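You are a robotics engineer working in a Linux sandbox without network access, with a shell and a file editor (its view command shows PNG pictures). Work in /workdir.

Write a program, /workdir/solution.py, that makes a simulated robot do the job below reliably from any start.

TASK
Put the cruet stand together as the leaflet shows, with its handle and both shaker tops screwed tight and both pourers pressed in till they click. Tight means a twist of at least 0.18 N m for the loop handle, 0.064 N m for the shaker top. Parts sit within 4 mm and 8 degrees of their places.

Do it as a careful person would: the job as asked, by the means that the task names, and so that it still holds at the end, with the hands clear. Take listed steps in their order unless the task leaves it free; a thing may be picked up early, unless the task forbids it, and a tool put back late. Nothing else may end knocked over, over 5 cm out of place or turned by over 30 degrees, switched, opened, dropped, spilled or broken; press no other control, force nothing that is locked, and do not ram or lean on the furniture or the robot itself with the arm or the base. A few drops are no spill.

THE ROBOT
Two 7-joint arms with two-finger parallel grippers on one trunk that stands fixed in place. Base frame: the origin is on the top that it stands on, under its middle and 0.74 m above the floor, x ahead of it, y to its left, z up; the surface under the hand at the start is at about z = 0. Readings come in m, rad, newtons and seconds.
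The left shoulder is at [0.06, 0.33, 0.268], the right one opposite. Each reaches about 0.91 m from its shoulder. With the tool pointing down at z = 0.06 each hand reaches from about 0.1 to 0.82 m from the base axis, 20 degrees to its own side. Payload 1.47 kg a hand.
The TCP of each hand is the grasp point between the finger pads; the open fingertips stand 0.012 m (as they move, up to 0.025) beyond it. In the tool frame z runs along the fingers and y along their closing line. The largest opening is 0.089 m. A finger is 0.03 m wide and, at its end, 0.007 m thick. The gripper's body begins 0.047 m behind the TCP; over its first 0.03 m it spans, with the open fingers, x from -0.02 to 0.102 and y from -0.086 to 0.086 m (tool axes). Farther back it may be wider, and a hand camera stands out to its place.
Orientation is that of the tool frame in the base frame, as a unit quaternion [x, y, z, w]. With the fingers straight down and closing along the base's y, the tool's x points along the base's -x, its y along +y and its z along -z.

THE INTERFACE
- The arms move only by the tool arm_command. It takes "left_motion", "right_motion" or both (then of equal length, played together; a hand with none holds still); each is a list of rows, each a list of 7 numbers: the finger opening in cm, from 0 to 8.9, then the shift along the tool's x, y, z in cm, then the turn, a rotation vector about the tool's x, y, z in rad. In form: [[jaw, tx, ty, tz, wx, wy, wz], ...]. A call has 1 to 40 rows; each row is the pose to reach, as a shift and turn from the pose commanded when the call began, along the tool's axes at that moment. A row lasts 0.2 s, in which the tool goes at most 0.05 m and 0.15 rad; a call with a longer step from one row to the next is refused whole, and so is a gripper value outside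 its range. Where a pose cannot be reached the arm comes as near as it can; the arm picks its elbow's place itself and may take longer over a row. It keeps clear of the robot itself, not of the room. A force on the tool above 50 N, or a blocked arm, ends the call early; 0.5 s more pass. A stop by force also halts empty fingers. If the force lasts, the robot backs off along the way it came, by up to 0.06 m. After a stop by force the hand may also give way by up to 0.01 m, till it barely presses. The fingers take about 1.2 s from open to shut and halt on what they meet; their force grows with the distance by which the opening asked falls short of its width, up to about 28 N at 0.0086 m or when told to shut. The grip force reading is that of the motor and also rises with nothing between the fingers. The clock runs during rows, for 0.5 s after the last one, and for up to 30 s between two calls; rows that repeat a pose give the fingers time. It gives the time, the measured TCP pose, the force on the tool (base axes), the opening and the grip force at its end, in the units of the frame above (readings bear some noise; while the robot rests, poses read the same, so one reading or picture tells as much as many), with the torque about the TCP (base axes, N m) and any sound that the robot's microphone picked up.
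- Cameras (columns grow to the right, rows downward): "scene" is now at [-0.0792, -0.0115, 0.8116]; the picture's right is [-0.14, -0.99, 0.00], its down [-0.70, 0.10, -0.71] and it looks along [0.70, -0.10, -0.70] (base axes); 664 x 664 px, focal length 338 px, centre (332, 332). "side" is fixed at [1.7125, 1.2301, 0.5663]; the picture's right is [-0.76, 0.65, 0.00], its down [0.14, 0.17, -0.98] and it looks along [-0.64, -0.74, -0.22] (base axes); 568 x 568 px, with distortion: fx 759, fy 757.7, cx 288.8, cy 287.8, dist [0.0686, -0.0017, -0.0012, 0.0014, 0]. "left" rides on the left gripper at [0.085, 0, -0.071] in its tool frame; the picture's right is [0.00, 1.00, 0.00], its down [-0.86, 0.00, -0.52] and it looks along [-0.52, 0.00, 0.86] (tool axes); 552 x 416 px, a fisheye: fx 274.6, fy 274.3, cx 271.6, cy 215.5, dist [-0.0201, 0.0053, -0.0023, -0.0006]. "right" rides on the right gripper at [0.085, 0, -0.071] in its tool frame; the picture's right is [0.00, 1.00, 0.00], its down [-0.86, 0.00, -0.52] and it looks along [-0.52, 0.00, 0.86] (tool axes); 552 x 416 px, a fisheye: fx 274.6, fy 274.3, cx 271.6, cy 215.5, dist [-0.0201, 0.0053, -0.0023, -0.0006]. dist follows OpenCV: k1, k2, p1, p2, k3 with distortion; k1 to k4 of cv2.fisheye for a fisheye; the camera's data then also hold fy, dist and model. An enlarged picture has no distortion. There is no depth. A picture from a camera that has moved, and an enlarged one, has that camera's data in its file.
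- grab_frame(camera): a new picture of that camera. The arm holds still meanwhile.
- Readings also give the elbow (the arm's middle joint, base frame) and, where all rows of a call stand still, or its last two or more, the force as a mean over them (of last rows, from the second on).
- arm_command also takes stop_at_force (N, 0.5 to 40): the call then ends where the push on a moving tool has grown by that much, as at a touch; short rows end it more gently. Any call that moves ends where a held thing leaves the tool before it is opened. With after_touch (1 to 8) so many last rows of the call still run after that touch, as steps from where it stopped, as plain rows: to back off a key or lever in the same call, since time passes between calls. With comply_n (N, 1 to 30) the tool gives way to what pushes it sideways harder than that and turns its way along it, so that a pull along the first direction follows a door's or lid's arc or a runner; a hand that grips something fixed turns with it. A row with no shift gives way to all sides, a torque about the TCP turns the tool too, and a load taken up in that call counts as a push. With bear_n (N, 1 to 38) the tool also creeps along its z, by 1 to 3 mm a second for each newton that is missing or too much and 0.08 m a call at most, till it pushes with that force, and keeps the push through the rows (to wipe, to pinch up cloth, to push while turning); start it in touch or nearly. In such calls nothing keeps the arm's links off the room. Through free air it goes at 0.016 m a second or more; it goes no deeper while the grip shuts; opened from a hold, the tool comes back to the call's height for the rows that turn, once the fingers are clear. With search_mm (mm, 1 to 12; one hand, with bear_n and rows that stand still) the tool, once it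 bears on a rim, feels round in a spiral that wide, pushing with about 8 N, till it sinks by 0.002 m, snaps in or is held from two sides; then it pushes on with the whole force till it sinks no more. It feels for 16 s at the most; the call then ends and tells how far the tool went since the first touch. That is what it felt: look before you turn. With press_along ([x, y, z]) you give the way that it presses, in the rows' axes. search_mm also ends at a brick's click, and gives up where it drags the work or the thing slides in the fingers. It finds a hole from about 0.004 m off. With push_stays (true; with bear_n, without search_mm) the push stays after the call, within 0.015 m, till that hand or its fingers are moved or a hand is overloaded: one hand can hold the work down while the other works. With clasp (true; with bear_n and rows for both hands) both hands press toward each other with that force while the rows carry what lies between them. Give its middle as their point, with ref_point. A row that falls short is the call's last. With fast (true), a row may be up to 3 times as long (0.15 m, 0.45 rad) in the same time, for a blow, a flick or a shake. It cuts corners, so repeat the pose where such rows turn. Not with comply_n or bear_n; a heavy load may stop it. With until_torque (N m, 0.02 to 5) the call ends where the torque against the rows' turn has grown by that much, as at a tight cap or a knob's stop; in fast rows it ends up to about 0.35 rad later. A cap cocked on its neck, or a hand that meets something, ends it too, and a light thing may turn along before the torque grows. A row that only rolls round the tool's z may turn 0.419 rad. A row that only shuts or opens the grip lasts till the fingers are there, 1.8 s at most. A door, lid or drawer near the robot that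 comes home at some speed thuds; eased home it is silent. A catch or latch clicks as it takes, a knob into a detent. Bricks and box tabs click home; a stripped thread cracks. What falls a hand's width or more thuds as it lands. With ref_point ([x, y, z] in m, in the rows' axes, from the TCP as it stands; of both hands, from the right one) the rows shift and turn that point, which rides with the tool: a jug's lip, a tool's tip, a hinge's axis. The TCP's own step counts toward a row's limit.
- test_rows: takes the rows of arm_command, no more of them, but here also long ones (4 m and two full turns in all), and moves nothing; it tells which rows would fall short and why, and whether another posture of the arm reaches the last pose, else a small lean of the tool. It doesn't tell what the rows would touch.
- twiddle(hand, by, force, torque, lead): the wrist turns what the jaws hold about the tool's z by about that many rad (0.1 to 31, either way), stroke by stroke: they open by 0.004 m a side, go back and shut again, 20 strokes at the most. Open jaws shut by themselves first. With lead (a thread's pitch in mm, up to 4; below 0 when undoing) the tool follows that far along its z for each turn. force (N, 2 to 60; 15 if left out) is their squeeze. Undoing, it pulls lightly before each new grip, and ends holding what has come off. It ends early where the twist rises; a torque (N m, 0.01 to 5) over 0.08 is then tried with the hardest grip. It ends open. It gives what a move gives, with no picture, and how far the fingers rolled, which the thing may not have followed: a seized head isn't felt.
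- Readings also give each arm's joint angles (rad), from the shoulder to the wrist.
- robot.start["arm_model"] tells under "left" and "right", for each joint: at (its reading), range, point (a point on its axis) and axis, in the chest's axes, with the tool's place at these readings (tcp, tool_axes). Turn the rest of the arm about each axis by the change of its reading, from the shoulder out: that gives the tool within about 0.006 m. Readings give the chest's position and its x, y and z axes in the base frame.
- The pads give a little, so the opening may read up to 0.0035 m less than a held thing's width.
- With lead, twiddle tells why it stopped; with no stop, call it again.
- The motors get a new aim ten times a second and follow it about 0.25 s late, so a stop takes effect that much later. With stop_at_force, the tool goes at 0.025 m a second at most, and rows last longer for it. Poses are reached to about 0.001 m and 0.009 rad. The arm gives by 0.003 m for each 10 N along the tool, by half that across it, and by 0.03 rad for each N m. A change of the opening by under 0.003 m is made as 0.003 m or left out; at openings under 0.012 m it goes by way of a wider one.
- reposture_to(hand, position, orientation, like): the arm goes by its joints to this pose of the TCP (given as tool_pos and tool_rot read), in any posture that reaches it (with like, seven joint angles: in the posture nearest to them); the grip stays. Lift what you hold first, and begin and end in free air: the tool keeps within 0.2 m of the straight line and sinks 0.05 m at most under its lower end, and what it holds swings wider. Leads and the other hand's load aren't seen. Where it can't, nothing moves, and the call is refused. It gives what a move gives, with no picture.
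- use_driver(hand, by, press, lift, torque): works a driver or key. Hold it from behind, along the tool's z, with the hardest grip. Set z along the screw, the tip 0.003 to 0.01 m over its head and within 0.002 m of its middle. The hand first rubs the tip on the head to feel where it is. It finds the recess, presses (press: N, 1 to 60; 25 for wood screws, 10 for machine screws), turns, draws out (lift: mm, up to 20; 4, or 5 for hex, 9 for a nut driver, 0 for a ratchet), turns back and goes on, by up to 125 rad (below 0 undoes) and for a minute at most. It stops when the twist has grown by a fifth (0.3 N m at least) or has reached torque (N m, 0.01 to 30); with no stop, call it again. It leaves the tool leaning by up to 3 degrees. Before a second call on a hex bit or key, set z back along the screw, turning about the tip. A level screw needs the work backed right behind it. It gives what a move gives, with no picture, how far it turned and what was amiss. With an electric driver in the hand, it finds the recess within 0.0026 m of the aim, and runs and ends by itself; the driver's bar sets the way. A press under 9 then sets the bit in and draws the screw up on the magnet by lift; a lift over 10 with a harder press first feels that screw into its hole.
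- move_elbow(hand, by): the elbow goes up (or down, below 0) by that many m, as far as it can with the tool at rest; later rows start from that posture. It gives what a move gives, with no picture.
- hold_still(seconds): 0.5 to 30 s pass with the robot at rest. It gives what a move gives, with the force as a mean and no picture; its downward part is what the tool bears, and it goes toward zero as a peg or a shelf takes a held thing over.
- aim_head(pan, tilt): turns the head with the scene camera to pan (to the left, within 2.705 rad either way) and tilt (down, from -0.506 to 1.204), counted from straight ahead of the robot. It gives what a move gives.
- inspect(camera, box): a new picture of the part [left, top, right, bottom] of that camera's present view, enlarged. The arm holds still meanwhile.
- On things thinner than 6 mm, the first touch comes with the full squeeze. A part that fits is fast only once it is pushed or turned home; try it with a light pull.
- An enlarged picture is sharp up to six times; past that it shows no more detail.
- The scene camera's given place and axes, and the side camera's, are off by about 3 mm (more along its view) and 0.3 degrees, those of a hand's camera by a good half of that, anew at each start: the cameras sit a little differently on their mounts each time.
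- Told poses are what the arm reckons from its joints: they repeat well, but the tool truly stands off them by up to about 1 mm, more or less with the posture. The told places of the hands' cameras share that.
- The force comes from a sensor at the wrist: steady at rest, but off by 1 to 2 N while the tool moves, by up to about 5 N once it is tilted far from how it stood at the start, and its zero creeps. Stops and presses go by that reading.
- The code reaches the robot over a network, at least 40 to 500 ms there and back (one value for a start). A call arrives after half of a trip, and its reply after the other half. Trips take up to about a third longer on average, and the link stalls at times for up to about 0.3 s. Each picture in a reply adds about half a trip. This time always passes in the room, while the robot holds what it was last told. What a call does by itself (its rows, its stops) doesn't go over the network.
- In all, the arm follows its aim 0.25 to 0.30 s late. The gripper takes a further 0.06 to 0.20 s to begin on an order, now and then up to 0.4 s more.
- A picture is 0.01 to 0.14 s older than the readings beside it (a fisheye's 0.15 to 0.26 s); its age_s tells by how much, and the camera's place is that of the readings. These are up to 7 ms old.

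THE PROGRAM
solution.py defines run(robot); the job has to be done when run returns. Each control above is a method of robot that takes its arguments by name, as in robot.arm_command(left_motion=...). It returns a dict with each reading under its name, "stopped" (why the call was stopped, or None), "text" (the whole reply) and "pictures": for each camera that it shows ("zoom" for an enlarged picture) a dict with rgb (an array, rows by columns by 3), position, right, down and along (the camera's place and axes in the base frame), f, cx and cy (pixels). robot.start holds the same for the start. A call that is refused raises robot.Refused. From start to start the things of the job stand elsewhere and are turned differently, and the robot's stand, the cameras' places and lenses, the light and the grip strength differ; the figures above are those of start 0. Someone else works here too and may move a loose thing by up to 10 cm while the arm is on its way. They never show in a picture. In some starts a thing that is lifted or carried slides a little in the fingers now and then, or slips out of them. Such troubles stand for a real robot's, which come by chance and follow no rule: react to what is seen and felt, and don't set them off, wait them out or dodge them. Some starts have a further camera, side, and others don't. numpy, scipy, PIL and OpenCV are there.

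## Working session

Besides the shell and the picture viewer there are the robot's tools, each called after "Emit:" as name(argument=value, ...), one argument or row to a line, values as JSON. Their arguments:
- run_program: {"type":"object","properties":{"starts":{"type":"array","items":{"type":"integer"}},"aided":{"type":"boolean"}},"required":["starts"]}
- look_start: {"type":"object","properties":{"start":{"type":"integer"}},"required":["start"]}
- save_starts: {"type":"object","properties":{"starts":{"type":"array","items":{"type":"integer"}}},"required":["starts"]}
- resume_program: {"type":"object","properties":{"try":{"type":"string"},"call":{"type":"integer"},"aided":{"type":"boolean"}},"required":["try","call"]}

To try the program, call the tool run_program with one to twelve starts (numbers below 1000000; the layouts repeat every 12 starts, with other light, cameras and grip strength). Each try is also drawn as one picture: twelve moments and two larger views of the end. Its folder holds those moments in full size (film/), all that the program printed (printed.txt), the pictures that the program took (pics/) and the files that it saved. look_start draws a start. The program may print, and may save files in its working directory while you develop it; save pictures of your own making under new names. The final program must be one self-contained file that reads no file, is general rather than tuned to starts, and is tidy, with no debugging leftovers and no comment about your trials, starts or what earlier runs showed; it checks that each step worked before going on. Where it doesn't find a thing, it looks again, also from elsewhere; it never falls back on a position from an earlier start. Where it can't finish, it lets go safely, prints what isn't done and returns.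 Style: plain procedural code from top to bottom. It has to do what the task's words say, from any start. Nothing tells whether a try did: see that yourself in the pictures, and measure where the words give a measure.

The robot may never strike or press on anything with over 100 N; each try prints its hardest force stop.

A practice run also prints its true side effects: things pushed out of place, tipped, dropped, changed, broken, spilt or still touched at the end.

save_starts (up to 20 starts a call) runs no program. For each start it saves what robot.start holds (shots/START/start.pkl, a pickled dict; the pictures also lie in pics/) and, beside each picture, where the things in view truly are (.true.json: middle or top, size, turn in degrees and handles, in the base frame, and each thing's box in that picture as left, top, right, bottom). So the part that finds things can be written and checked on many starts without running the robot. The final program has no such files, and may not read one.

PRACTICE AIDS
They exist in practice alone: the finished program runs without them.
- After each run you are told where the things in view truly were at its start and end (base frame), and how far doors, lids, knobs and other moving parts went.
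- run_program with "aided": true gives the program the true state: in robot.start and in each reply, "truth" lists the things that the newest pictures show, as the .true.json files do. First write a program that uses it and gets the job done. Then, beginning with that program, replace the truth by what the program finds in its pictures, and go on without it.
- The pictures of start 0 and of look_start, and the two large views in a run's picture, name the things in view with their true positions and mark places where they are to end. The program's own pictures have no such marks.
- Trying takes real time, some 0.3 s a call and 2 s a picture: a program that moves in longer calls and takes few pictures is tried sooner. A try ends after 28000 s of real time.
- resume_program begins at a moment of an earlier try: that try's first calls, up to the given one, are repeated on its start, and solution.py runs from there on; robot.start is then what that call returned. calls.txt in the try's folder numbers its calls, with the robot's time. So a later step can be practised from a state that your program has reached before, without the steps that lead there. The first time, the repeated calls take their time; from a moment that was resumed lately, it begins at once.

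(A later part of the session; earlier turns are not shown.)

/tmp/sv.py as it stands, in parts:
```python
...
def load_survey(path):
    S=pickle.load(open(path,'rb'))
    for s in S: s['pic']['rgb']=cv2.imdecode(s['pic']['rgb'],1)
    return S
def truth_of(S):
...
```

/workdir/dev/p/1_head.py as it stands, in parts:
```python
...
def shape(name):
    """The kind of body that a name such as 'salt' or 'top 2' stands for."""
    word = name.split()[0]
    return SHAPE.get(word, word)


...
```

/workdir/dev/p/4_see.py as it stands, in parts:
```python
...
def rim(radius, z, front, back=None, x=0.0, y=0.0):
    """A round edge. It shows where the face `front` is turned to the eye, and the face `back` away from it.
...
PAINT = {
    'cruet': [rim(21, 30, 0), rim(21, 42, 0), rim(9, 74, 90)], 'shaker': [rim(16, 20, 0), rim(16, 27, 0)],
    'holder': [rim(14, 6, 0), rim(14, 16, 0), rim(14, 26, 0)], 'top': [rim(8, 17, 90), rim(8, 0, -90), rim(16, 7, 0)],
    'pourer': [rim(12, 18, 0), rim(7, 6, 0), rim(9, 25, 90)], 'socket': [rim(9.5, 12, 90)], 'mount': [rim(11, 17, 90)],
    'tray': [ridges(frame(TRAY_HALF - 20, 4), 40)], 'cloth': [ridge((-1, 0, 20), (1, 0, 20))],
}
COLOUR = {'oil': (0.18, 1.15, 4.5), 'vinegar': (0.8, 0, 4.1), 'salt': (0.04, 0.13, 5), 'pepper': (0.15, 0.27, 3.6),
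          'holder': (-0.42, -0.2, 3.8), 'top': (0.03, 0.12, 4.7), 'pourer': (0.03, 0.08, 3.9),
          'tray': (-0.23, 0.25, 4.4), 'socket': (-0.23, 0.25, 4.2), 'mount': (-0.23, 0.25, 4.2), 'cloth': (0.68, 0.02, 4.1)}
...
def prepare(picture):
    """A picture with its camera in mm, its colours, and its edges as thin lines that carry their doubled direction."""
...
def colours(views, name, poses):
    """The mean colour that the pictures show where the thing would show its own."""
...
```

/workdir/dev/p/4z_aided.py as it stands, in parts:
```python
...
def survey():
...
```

Emit:
run_program(
  starts=[18,19,20,21,22,23],
  aided=true,
)

```text
start 18: the program ran to its end; ended at 48 s after 44 calls; force stops 0; side effects: none; picture: runs/028_start18/film.png
truly, at the start (base frame, m): cruet stand dish middle [0.563, -0.037, 0.044], turned 49.0 degrees; ring carrier middle [0.437, -0.322, 0.038], turned 81.0 degrees; oil cruet middle [0.598, -0.293, 0.059], turned 81.0 degrees; vinegar cruet middle [0.39, 0.263, 0.059], turned 89.0 degrees; salt shaker middle [0.49, 0.261, 0.035], turned 89.0 degrees; pepper shaker middle [0.585, -0.371, 0.035], turned 81.0 degrees; toothpick holder middle [0.579, 0.254, 0.038], turned 89.0 degrees; loop handle middle [0.514, -0.436, 0.052], turned 81.0 degrees; pourer middle [0.446, 0.473, 0.015], turned 97.0 degrees; pourer middle [0.391, 0.329, 0.016], turned -118.0 degrees; shaker top middle [0.607, 0.337, 0.013], turned -64.0 degrees; shaker top middle [0.481, 0.35, 0.013], turned 137.0 degrees; cruet leaflet middle [0.169, 0.002, 0.133], turned 87.0 degrees; right cruet tray middle [0.491, 0.331, 0.008], turned 89.0 degrees
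truly, at the end (base frame, m): cruet stand dish middle [0.563, -0.037, 0.044], turned 49.0 degrees; ring carrier middle [0.437, -0.322, 0.038], turned 81.0 degrees; oil cruet middle [0.598, -0.293, 0.059], turned 81.0 degrees; vinegar cruet middle [0.39, 0.263, 0.059], turned 89.0 degrees; salt shaker middle [0.49, 0.261, 0.035], turned 89.0 degrees; pepper shaker middle [0.585, -0.371, 0.035], turned 81.0 degrees; toothpick holder middle [0.579, 0.254, 0.038], turned 89.0 degrees; loop handle middle [0.514, -0.436, 0.052], turned 81.0 degrees; pourer middle [0.446, 0.473, 0.015], turned 97.0 degrees; pourer middle [0.391, 0.329, 0.016], turned -118.0 degrees; shaker top middle [0.607, 0.337, 0.013], turned -64.0 degrees; shaker top middle [0.481, 0.35, 0.013], turned 137.0 degrees; red staff t-shirt middle [0.463, 0.637, 0.044], its own corners (two of the hem, then the upper outer ends) [[0.472, 0.542, 0.005], [0.444, 0.647, 0.002], [0.592, 0.556, 0.012], [0.403, 0.567, 0.001]], the middle of its top edge [0.495, 0.748, 0.005], 12% lying open; left cruet tray middle [0.487, -0.35, 0.01], turned 81.0 degrees; right cruet tray middle [0.491, 0.331, 0.008], turned 89.0 degrees

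start 19: the program crashed; ended at 21 s after 9 calls; force stops 0; side effects: none; picture: runs/028_start19/film.png
truly, at the start (base frame, m): cruet stand dish middle [0.516, 0.134, 0.044], turned 83.0 degrees; ring carrier middle [0.42, -0.179, 0.038], turned 88.0 degrees; oil cruet middle [0.577, -0.13, 0.059], turned 88.0 degrees; vinegar cruet middle [0.397, 0.355, 0.059], turned 90.0 degrees; salt shaker middle [0.497, 0.355, 0.035], turned 90.0 degrees; pepper shaker middle [0.573, -0.21, 0.035], turned 88.0 degrees; toothpick holder middle [0.587, 0.35, 0.038], turned 90.0 degrees; loop handle middle [0.511, -0.283, 0.052], turned 88.0 degrees; pourer middle [0.411, 0.452, 0.016], turned -83.0 degrees; pourer middle [0.496, 0.588, 0.012], turned 29.0 degrees; shaker top middle [0.535, 0.417, 0.013], turned -179.0 degrees; shaker top middle [0.472, 0.435, 0.013], turned 14.0 degrees; right cruet tray middle [0.497, 0.425, 0.008], turned 90.0 degrees; cruet leaflet middle [0.176, -0.006, 0.133], turned 93.0 degrees; left cruet tray middle [0.474, -0.201, 0.01], turned 88.0 degrees
truly, at the end (base frame, m): cruet stand dish middle [0.516, 0.134, 0.044], turned 83.0 degrees; ring carrier middle [0.42, -0.179, 0.038], turned 88.0 degrees; oil cruet middle [0.577, -0.13, 0.059], turned 88.0 degrees; vinegar cruet middle [0.397, 0.355, 0.059], turned 90.0 degrees; salt shaker middle [0.497, 0.355, 0.035], turned 90.0 degrees; pepper shaker middle [0.573, -0.21, 0.035], turned 88.0 degrees; toothpick holder middle [0.587, 0.35, 0.038], turned 90.0 degrees; loop handle middle [0.511, -0.283, 0.052], turned 88.0 degrees; pourer middle [0.411, 0.452, 0.016], turned -83.0 degrees; pourer middle [0.496, 0.588, 0.012], turned 29.0 degrees; shaker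 top middle [0.535, 0.417, 0.013], turned -179.0 degrees; shaker top middle [0.472, 0.435, 0.013], turned 14.0 degrees; right cruet tray middle [0.497, 0.425, 0.008], turned 90.0 degrees; red staff t-shirt middle [0.463, 0.737, 0.044], its own corners (two of the hem, then the upper outer ends) [[0.472, 0.642, 0.005], [0.444, 0.747, 0.002], [0.592, 0.656, 0.012], [0.403, 0.667, 0.001]], the middle of its top edge [0.495, 0.848, 0.005], 12% lying open; left cruet tray middle [0.474, -0.201, 0.01], turned 88.0 degrees
Traceback (most recent call last):
  File "solution.py", line 670, in run
    travel(h,station(h,y)); print(h,state['expected'],reading(h,'joint angles'),file=log)
    ~~~~~~^^^^^^^^^^^^^^^^
  File "solution.py", line 459, in travel
    raise RuntimeError(f'the {hand} hand has no way to where it should go')
RuntimeError: the left hand has no way to where it should go

start 20: the program ran to its end; ended at 35 s after 45 calls; force stops 0; side effects: none; picture: runs/028_start20/film.png
truly, at the start (base frame, m): cruet stand dish middle [0.613, -0.135, 0.044], turned 176.0 degrees; ring carrier middle [0.492, -0.409, 0.038], turned 91.0 degrees; oil cruet middle [0.646, -0.353, 0.059], turned 91.0 degrees; vinegar cruet middle [0.447, 0.105, 0.059], turned 90.0 degrees; salt shaker middle [0.547, 0.105, 0.035], turned 90.0 degrees; pepper shaker middle [0.647, -0.433, 0.035], turned 91.0 degrees; toothpick holder middle [0.637, 0.1, 0.038], turned 90.0 degrees; loop handle middle [0.588, -0.508, 0.052], turned 91.0 degrees; pourer middle [0.629, 0.316, 0.015], turned 66.0 degrees; pourer middle [0.481, 0.153, 0.016], turned 159.0 degrees; shaker top middle [0.584, 0.162, 0.013], turned 5.0 degrees; shaker top middle [0.553, 0.342, 0.009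], turned 46.0 degrees; cruet leaflet middle [0.223, -0.028, 0.133], turned 100.0 degrees; right cruet tray middle [0.547, 0.175, 0.008], turned 90.0 degrees; red staff t-shirt middle [0.512, 0.487, 0.044], its own corners (two of the hem, then the upper outer ends) [[0.521, 0.393, 0.005], [0.493, 0.497, 0.002], [0.642, 0.406, 0.012], [0.453, 0.417, 0.001]], the middle of its top edge [0.545, 0.598, 0.005], 12% lying open; left cruet tray middle [0.547, -0.429, 0.01], turned 91.0 degrees
truly, at the end (base frame, m): cruet stand dish middle [0.613, -0.135, 0.044], turned 176.0 degrees; ring carrier middle [0.492, -0.409, 0.038], turned 91.0 degrees; oil cruet middle [0.646, -0.353, 0.059], turned 91.0 degrees; vinegar cruet middle [0.447, 0.105, 0.059], turned 90.0 degrees; salt shaker middle [0.547, 0.105, 0.035], turned 90.0 degrees; pepper shaker middle [0.647, -0.433, 0.035], turned 91.0 degrees; toothpick holder middle [0.637, 0.1, 0.038], turned 90.0 degrees; loop handle middle [0.588, -0.508, 0.052], turned 91.0 degrees; pourer middle [0.629, 0.316, 0.015], turned 66.0 degrees; pourer middle [0.481, 0.153, 0.016], turned 159.0 degrees; shaker top middle [0.584, 0.162, 0.013], turned 5.0 degrees; shaker top middle [0.553, 0.342, 0.009], turned 46.0 degrees; red staff t-shirt middle [0.512, 0.487, 0.044], its own corners (two of the hem, then the upper outer ends) [[0.521, 0.393, 0.005], [0.493, 0.497, 0.002], [0.642, 0.406, 0.012], [0.453, 0.417, 0.001]], the middle of its top edge [0.545, 0.598, 0.005], 12% lying open; left cruet tray middle [0.547, -0.429, 0.01], turned 91.0 degrees

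start 21: the program ran to its end; ended at 49 s after 44 calls; force stops 0; side effects: none; picture: runs/028_start21/film.png
truly, at the start (base frame, m): cruet stand dish middle [0.589, -0.125, 0.044], turned -151.0 degrees; ring carrier middle [0.476, -0.408, 0.038], turned 87.0 degrees; oil cruet middle [0.633, -0.362, 0.059], turned 87.0 degrees; vinegar cruet middle [0.463, 0.1, 0.059], turned 90.0 degrees; salt shaker middle [0.563, 0.099, 0.035], turned 90.0 degrees; pepper shaker middle [0.629, -0.442, 0.035], turned 87.0 degrees; toothpick holder middle [0.653, 0.093, 0.038], turned 90.0 degrees; loop handle middle [0.565, -0.513, 0.052], turned 87.0 degrees; pourer middle [0.527, 0.221, 0.016], turned -136.0 degrees; pourer middle [0.449, 0.319, 0.014], turned 109.0 degrees; shaker top middle [0.624, 0.272, 0.013], turned 17.0 degrees; shaker top middle [0.58, 0.18, 0.013], turned 35.0 degrees; cruet leaflet middle [0.231, -0.037, 0.133], turned 98.0 degrees; right cruet tray middle [0.563, 0.169, 0.008], turned 90.0 degrees; red staff t-shirt middle [0.512, 0.487, 0.044], its own corners (two of the hem, then the upper outer ends) [[0.521, 0.393, 0.005], [0.493, 0.497, 0.002], [0.642, 0.406, 0.012], [0.453, 0.417, 0.001]], the middle of its top edge [0.545, 0.598, 0.005], 12% lying open
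truly, at the end (base frame, m): cruet stand dish middle [0.589, -0.125, 0.044], turned -151.0 degrees; ring carrier middle [0.476, -0.408, 0.038], turned 87.0 degrees; oil cruet middle [0.633, -0.362, 0.059], turned 87.0 degrees; vinegar cruet middle [0.463, 0.1, 0.059], turned 90.0 degrees; salt shaker middle [0.563, 0.099, 0.035], turned 90.0 degrees; pepper shaker middle [0.629, -0.442, 0.035], turned 87.0 degrees; toothpick holder middle [0.653, 0.093, 0.038], turned 90.0 degrees; loop handle middle [0.565, -0.513, 0.052], turned 87.0 degrees; pourer middle [0.527, 0.221, 0.016], turned -136.0 degrees; pourer middle [0.449, 0.319, 0.014], turned 109.0 degrees; shaker top middle [0.624, 0.272, 0.013], turned 17.0 degrees; shaker top middle [0.58, 0.18, 0.013], turned 35.0 degrees; red staff t-shirt middle [0.512, 0.487, 0.044], its own corners (two of the hem, then the upper outer ends) [[0.521, 0.393, 0.005], [0.493, 0.497, 0.002], [0.642, 0.406, 0.012], [0.453, 0.417, 0.001]], the middle of its top edge [0.545, 0.598, 0.005], 12% lying open; left cruet tray middle [0.529, -0.431, 0.01], turned 87.0 degrees

start 22: the program ran to its end; ended at 39 s after 44 calls; force stops 0; side effects: none; picture: runs/028_start22/film.png
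truly, at the start (base frame, m): cruet stand dish middle [0.637, -0.096, 0.044], turned 179.0 degrees; ring carrier middle [0.498, -0.452, 0.038], turned 80.0 degrees; oil cruet middle [0.659, -0.424, 0.059], turned 80.0 degrees; vinegar cruet middle [0.456, 0.109, 0.059], turned 87.0 degrees; salt shaker middle [0.556, 0.104, 0.035], turned 87.0 degrees; pepper shaker middle [0.646, -0.503, 0.035], turned 80.0 degrees; toothpick holder middle [0.646, 0.095, 0.038], turned 87.0 degrees; loop handle middle [0.574, -0.566, 0.052], turned 80.0 degrees; pourer middle [0.459, 0.224, 0.016], turned -68.0 degrees; pourer middle [0.51, 0.162, 0.016], turned 151.0 degrees; shaker top middle [0.583, 0.154, 0.013], turned 40.0 degrees; shaker top middle [0.664, 0.19, 0.013], turned 177.0 degrees; cruet leaflet middle [0.232, -0.117, 0.133], turned 92.0 degrees; right cruet tray middle [0.56, 0.174, 0.008], turned 87.0 degrees; left cruet tray middle [0.548, -0.481, 0.01], turned 80.0 degrees
truly, at the end (base frame, m): cruet stand dish middle [0.637, -0.096, 0.044], turned 179.0 degrees; ring carrier middle [0.498, -0.452, 0.038], turned 80.0 degrees; oil cruet middle [0.659, -0.424, 0.059], turned 80.0 degrees; vinegar cruet middle [0.456, 0.109, 0.059], turned 87.0 degrees; salt shaker middle [0.556, 0.104, 0.035], turned 87.0 degrees; pepper shaker middle [0.646, -0.503, 0.035], turned 80.0 degrees; toothpick holder middle [0.646, 0.095, 0.038], turned 87.0 degrees; loop handle middle [0.574, -0.566, 0.052], turned 80.0 degrees; pourer middle [0.459, 0.224, 0.016], turned -68.0 degrees; pourer middle [0.51, 0.162, 0.016], turned 151.0 degrees; shaker top middle [0.583, 0.154, 0.013], turned 40.0 degrees; shaker top middle [0.664, 0.19, 0.013], turned 177.0 degrees; red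 staff t-shirt middle [0.513, 0.487, 0.044], its own corners (two of the hem, then the upper outer ends) [[0.521, 0.392, 0.005], [0.494, 0.497, 0.002], [0.642, 0.406, 0.012], [0.453, 0.417, 0.001]], the middle of its top edge [0.545, 0.597, 0.005], 12% lying open; left cruet tray middle [0.548, -0.481, 0.01], turned 80.0 degrees

start 23: the program ran to its end; ended at 50 s after 44 calls; force stops 0; side effects: none; picture: runs/028_start23/film.png
truly, at the start (base frame, m): cruet stand dish middle [0.524, -0.066, 0.044], turned 64.0 degrees; ring carrier middle [0.431, -0.323, 0.038], turned 92.0 degrees; oil cruet middle [0.583, -0.263, 0.059], turned 92.0 degrees; vinegar cruet middle [0.397, 0.255, 0.059], turned 90.0 degrees; salt shaker middle [0.497, 0.255, 0.035], turned 90.0 degrees; pepper shaker middle [0.586, -0.343, 0.035], turned 92.0 degrees; toothpick holder middle [0.587, 0.25, 0.038], turned 90.0 degrees; loop handle middle [0.528, -0.42, 0.052], turned 92.0 degrees; pourer middle [0.514, 0.468, 0.014], turned 93.0 degrees; pourer middle [0.442, 0.425, 0.016], turned -75.0 degrees; shaker top middle [0.478, 0.334, 0.013], turned 153.0 degrees; shaker top middle [0.401, 0.365, 0.013], turned -43.0 degrees; cruet leaflet middle [0.164, 0.015, 0.133], turned 88.0 degrees; right cruet tray middle [0.497, 0.325, 0.008], turned 90.0 degrees
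truly, at the end (base frame, m): cruet stand dish middle [0.524, -0.066, 0.044], turned 64.0 degrees; ring carrier middle [0.431, -0.323, 0.038], turned 92.0 degrees; oil cruet middle [0.583, -0.263, 0.059], turned 92.0 degrees; vinegar cruet middle [0.397, 0.255, 0.059], turned 90.0 degrees; salt shaker middle [0.497, 0.255, 0.035], turned 90.0 degrees; pepper shaker middle [0.586, -0.343, 0.035], turned 92.0 degrees; toothpick holder middle [0.587, 0.25, 0.038], turned 90.0 degrees; loop handle middle [0.528, -0.42, 0.052], turned 92.0 degrees; pourer middle [0.514, 0.468, 0.014], turned 93.0 degrees; pourer middle [0.442, 0.425, 0.016], turned -75.0 degrees; shaker top middle [0.478, 0.334, 0.013], turned 153.0 degrees; shaker top middle [0.401, 0.365, 0.013], turned -43.0 degrees; red staff t-shirt middle [0.463, 0.637, 0.044], its own corners (two of the hem, then the upper outer ends) [[0.472, 0.542, 0.005], [0.444, 0.647, 0.002], [0.592, 0.556, 0.012], [0.403, 0.567, 0.001]], the middle of its top edge [0.495, 0.748, 0.005], 12% lying open; left cruet tray middle [0.486, -0.341, 0.01], turned 92.0 degrees; right cruet tray middle [0.497, 0.325, 0.008], turned 90.0 degrees
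```

```bash
cd /workdir; cut -c1-250 runs/028_start19/log.txt | grep -v "_ft_\|grip\|chest\|head"; cat runs/028_start19/calls.txt; cat runs/028_start19/printed.txt | head -5
```

```text
left (array([ 1.48363602,  0.68157781, -2.22659716,  2.08468288,  0.7314159 ,
        1.36182048, -0.92150555]), np.float64(100.0)) [ 1.491  0.674 -2.229  2.084  0.726  1.36  -0.918]
right (array([-0.01991226, -0.3595198 , -0.31838125,  2.1361096 , -0.02874284,
        1.10028036, -0.3236371 ]), np.float64(100.0)) [-0.044 -0.354 -0.298  2.133 -0.021  1.105 -0.333]
[ 1.491  0.674 -2.229  2.084  0.726  1.36  -0.918] [0.114  0.1759 0.5171]
time: 15.8
left_tool_pos: [0.4693, 0.4805, 0.3401]
left_tool_rot: [0.992, 0.0, 0.13, 0.0]
left_joint angles: [2.578, 0.342, -3.004, 2.133, 0.171, 1.115, -0.485]
left_elbow: [0.022, 0.2969, 0.5609]
left hand out of reach, approached as far as the arm can: row 1
right_tool_pos: [0.47, -0.4802, 0.3403]
right_tool_rot: [0.992, 0.003, 0.129, 0.001]
right_joint angles: [-0.044, -0.354, -0.298, 2.131, -0.021, 1.105, -0.335]
right_elbow: [0.0049, -0.3431, 0.5601]
[-0.044 -0.354 -0.298  2.131 -0.021  1.105 -0.335] [ 0.0049 -0.3431  0.5601]
time: 17.0
left_tool_pos: [0.4694, 0.4802, 0.3406]
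left_tool_rot: [0.992, -0.001, 0.13, 0.0]
left_joint angles: [2.576, 0.344, -3.002, 2.133, 0.171, 1.117, -0.487]
left_elbow: [0.022, 0.2969, 0.5609]
right_tool_pos: [0.47, -0.4801, 0.3403]
right_tool_rot: [0.992, 0.003, 0.129, 0.001]
right_joint angles: [-0.044, -0.354, -0.298, 2.133, -0.021, 1.105, -0.335]
right_elbow: [0.0049, -0.3431, 0.5601]
right hand out of reach, approached as far as the arm can: row 1
361.3946681035592 314.68878985431445 164.114 (664, 664, 3)
1 1.7 s move_elbow
2 7.7 s arm_command
3 13.7 s arm_command
4 15.8 s move_elbow
5 17.0 s move_elbow
6 18.5 s aim_head
7 18.9 s grab_frame
8 19.5 s inspect
9 21.1 s move_elbow
Traceback (most recent call last):
```

```bash
cd /workdir; cat > /tmp/b.py <<'EOF'
exec(open('/tmp/sv.py').read())
from collections import defaultdict
C=defaultdict(list)
PAINT['lid']=[rim(6,48,90)]
for st in (12,13,14,15,16,17,18,20,21,22,23):
    S=load_survey(glob.glob(f'runs/02[78]_start{st}/survey.pkl')[0]); T=truth_of(S)
    views=[prepare(s['pic']) for s in S[2:] if s['tag'][2]]
    for n,p,c in T:
        if n in PAINT or shape(n) in PAINT:
            if n=='pourer': continue
            C[n].append(colours(views,n,p[None])[0])
        if n in('salt','pepper'): C[n+'lid'].append(colours(views,'lid',p[None])[0])
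for n,v in C.items():
    v=np.array(v); print(n,COLOUR.get(n),v.mean(0),v.min(0),v.max(0))
print(np.array(C['salt'])[:,2]-np.array(C['pepper'])[:,2], np.array(C['saltlid'])[:,2]-np.array(C['pepperlid'])[:,2])
EOF
python3 /tmp/b.py
```

```text
oil (0.18, 1.15, 4.5) [0.16 0.89 4.62] [0.12 0.72 4.4 ] [0.21 1.03 4.84]
vinegar (0.8, 0, 4.1) [ 0.65 -0.01  4.28] [ 0.54 -0.07  4.15] [0.71 0.02 4.52]
salt (0.04, 0.13, 5) [0.01 0.08 4.88] [-0.02  0.05  4.61] [0.07 0.12 5.02]
saltlid None [-0.01  0.08  5.06] [-0.04  0.04  4.93] [0.04 0.11 5.16]
pepper (0.15, 0.27, 3.6) [0.1  0.24 3.65] [0.05 0.17 3.29] [0.13 0.29 3.85]
pepperlid None [0.05 0.12 4.45] [0.   0.08 4.23] [0.09 0.15 4.56]
holder (-0.42, -0.2, 3.8) [-0.38  0.09  4.06] [-0.43  0.01  3.94] [-0.33  0.14  4.15]
top (0.03, 0.12, 4.7) [0.02 0.06 4.72] [-0.02  0.02  4.5 ] [0.09 0.09 4.85]
tray (-0.23, 0.25, 4.4) [-0.24  0.22  4.49] [-0.3   0.16  4.38] [-0.2   0.28  4.57]
mount (-0.23, 0.25, 4.2) [-0.21  0.2   4.19] [-0.25  0.17  3.97] [-0.13  0.25  4.33]
socket (-0.23, 0.25, 4.2) [-0.31  0.21  4.3 ] [-0.35  0.16  3.9 ] [-0.25  0.24  4.58]
[1.21 1.18 1.46 1.32 1.07 1.08 1.29 1.16 1.42 1.01 1.38] [0.59 0.63 0.59 0.7  0.63 0.7  0.58 0.55 0.5  0.55 0.67]
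```

```bash
cd /workdir; grep -h "INHAND" runs/026_start*/printed.txt | awk '{n=NF; print $2, $(n-1), $n}' | sort | uniq -c | sort -k2,2 -k1,1nr | awk '{printf "%s; ", $0}' | sed 's/  */ /g'; echo; grep -h "TOP\|TWIST" runs/026_start*/printed.txt | cut -c1-60 | tr '\n' ';'; echo; grep -h "heard" runs/026_start*/printed.txt | sed 's/\[[^]]*\] F/F/' | cut -c1-130; grep -h -B1 "   seat" runs/026_start11/printed.txt | grep -v "^--" | sed 's/stopped in.*//' | cut -c1-140
```

```text
 9 carrier tilt 0.0; 1 carrier tilt 0.001; 1 carrier tilt 0.003; 9 handle 0.0 0; 1 handle 0.001 0; 1 handle 0.002 0; 7 holder 0.0 0; 3 oil 0.001 0; 2 oil 0.0 0; 5 pepper 0.0 0; 4 pourer 0.0 0; 4 pourer 0.001 0; 5 salt 0.0 0; 8 top 0.0 0; 1 top 0.0 1; 1 top 0.001 0; 4 vinegar 0.0 0; 
   TWIST 8 0.33;   TWIST 8 0.31;   TWIST 8 0.32;   TWIST 8 0.31;   TOP 715.8451557569169 stopped in row 18 (left hand): the ;   TOP 708.9451251359249 stopped in row 12 (left hand): the ;   TWIST 8 0.34;   TOP 841.3248441077826 stopped in row 5 (left hand): the t;   TOP 735.0216512040445 stopped in row 3 (left hand): the t;   TWIST 8 0.39;   TWIST 8 0.35;   TWIST 8 0.29;   TOP 699.1696496598865 stopped in row 14 (left hand): the ;   TOP 659.4005030815231 stopped in row 13 (left hand): the ;   TWIST 8 0.35;   TOP 709.6503939298732 stopped in row 16 (left hand): the ;   TOP 754.0024809508351 stopped in row 8 (left hand): the t;   TWIST 8 0.34;   TWIST 8 0.29000000000000004;   TOP 740.496493928677 stopped in row 5 (left hand): the to;   TOP 742.3746078093577 stopped in row 2 (left hand): the t;
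316 travel<fill_ring r F[0.3, -0.5, 0.1] T-0.02 w0.0 g2 heard: thud stopped in row 9 (right hand): the held thing left the tool; t
811 push<fit_pourer l F[-2.4, 0.4, 16.0] T0.0 w12.6 g2 heard: snap
903 push<fit_pourer l F[-2.4, 0.2, 15.1] T0.0 w12.6 g2 heard: snap
766 push<fit_pourer l F[-2.6, 1.7, 14.4] T0.04 w12.0 g2 heard: snap
862 push<fit_pourer l F[-3.6, 2.1, 24.6] T0.04 w12.3 g2 heard: snap
110 seat<fit_carrier r [500.2, 10.1, 74.1, -80.0, 0.2] F[-1.0, -1.0, 0.8] T-0.02 w18.1 g28 
   seat 0.09956936046765463
140 seat<fit_handle r [501.3, 11.1, 156.3, -150.1, -0.2] F[0.4, 0.2, 0.5] T0.0 w8.1 g28 
   seat 1.90099596314937
305 seat<fill_ring l [489.9, 60.6, 70.2, 49.8, 30.2] F[0.2, -1.6, 0.7] T-0.11 w27.8 g28 
   seat 0.20034287662953432
343 seat<fill_ring r [448.6, 27.9, 70.4, 0.0, -19.8] F[-0.9, -0.1, -0.2] T-0.04 w31.8 g28 
   seat 0.3009229614768003
379 seat<fill_ring l [541.0, 45.0, 69.9, -159.9, -20.1] F[0.9, -1.7, 0.3] T-0.02 w31.4 g28 
   seat 0.10272173868540335
407 seat<fit_top l [542.0, 45.4, 91.9, -130.0, -29.8] F[1.0, -0.9, 0.1] T-0.1 w31.4 g28 
   seat 0.0011739048058956314
552 seat<fit_top l [449.9, -11.2, 93.7, 170.0, 29.7] F[-1.0, 0.7, -1.3] T0.02 w31.8 g28 
   seat 2.30132968543181
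704 seat<fill_ring r [548.3, 16.9, 129.0, 179.8, 0.2] F[-0.5, -0.3, 2.8] T0.01 w20.4 g28
   seat -0.0011810921199923996
736 seat<fill_ring l [501.3, -40.0, 129.6, 110.1, 0.0] F[0.2, -0.1, 0.3] T0.0 w20.4 g28 
   seat 0.20198361923470998
762 seat<relay l [500.8, 315.2, 44.8, -96.3, -0.1] F[0.2, -0.1, -0.2] T-0.01 w3.0 g25
   seat -2.854157061801196
795 seat<fit_pourer l [499.1, -55.8, 138.1, 80.0, -45.2] F[-0.7, 0.7, 1.5] T-0.02 w23.7 g28 
   seat 1.9622827728399557
854 seat<relay l [495.7, 272.8, 37.6, -96.3, 0.0] F[0.2, 0.1, 0.6] T0.02 w23.7 g28 
   seat -0.1793136756755942
887 seat<fit_pourer l [562.6, 25.3, 144.1, -150.0, -45.1] F[1.0, -1.5, 1.2] T-0.14 w23.7 g28 the left upper arm leant on something, up to 15
   seat 7.508758400955543
```

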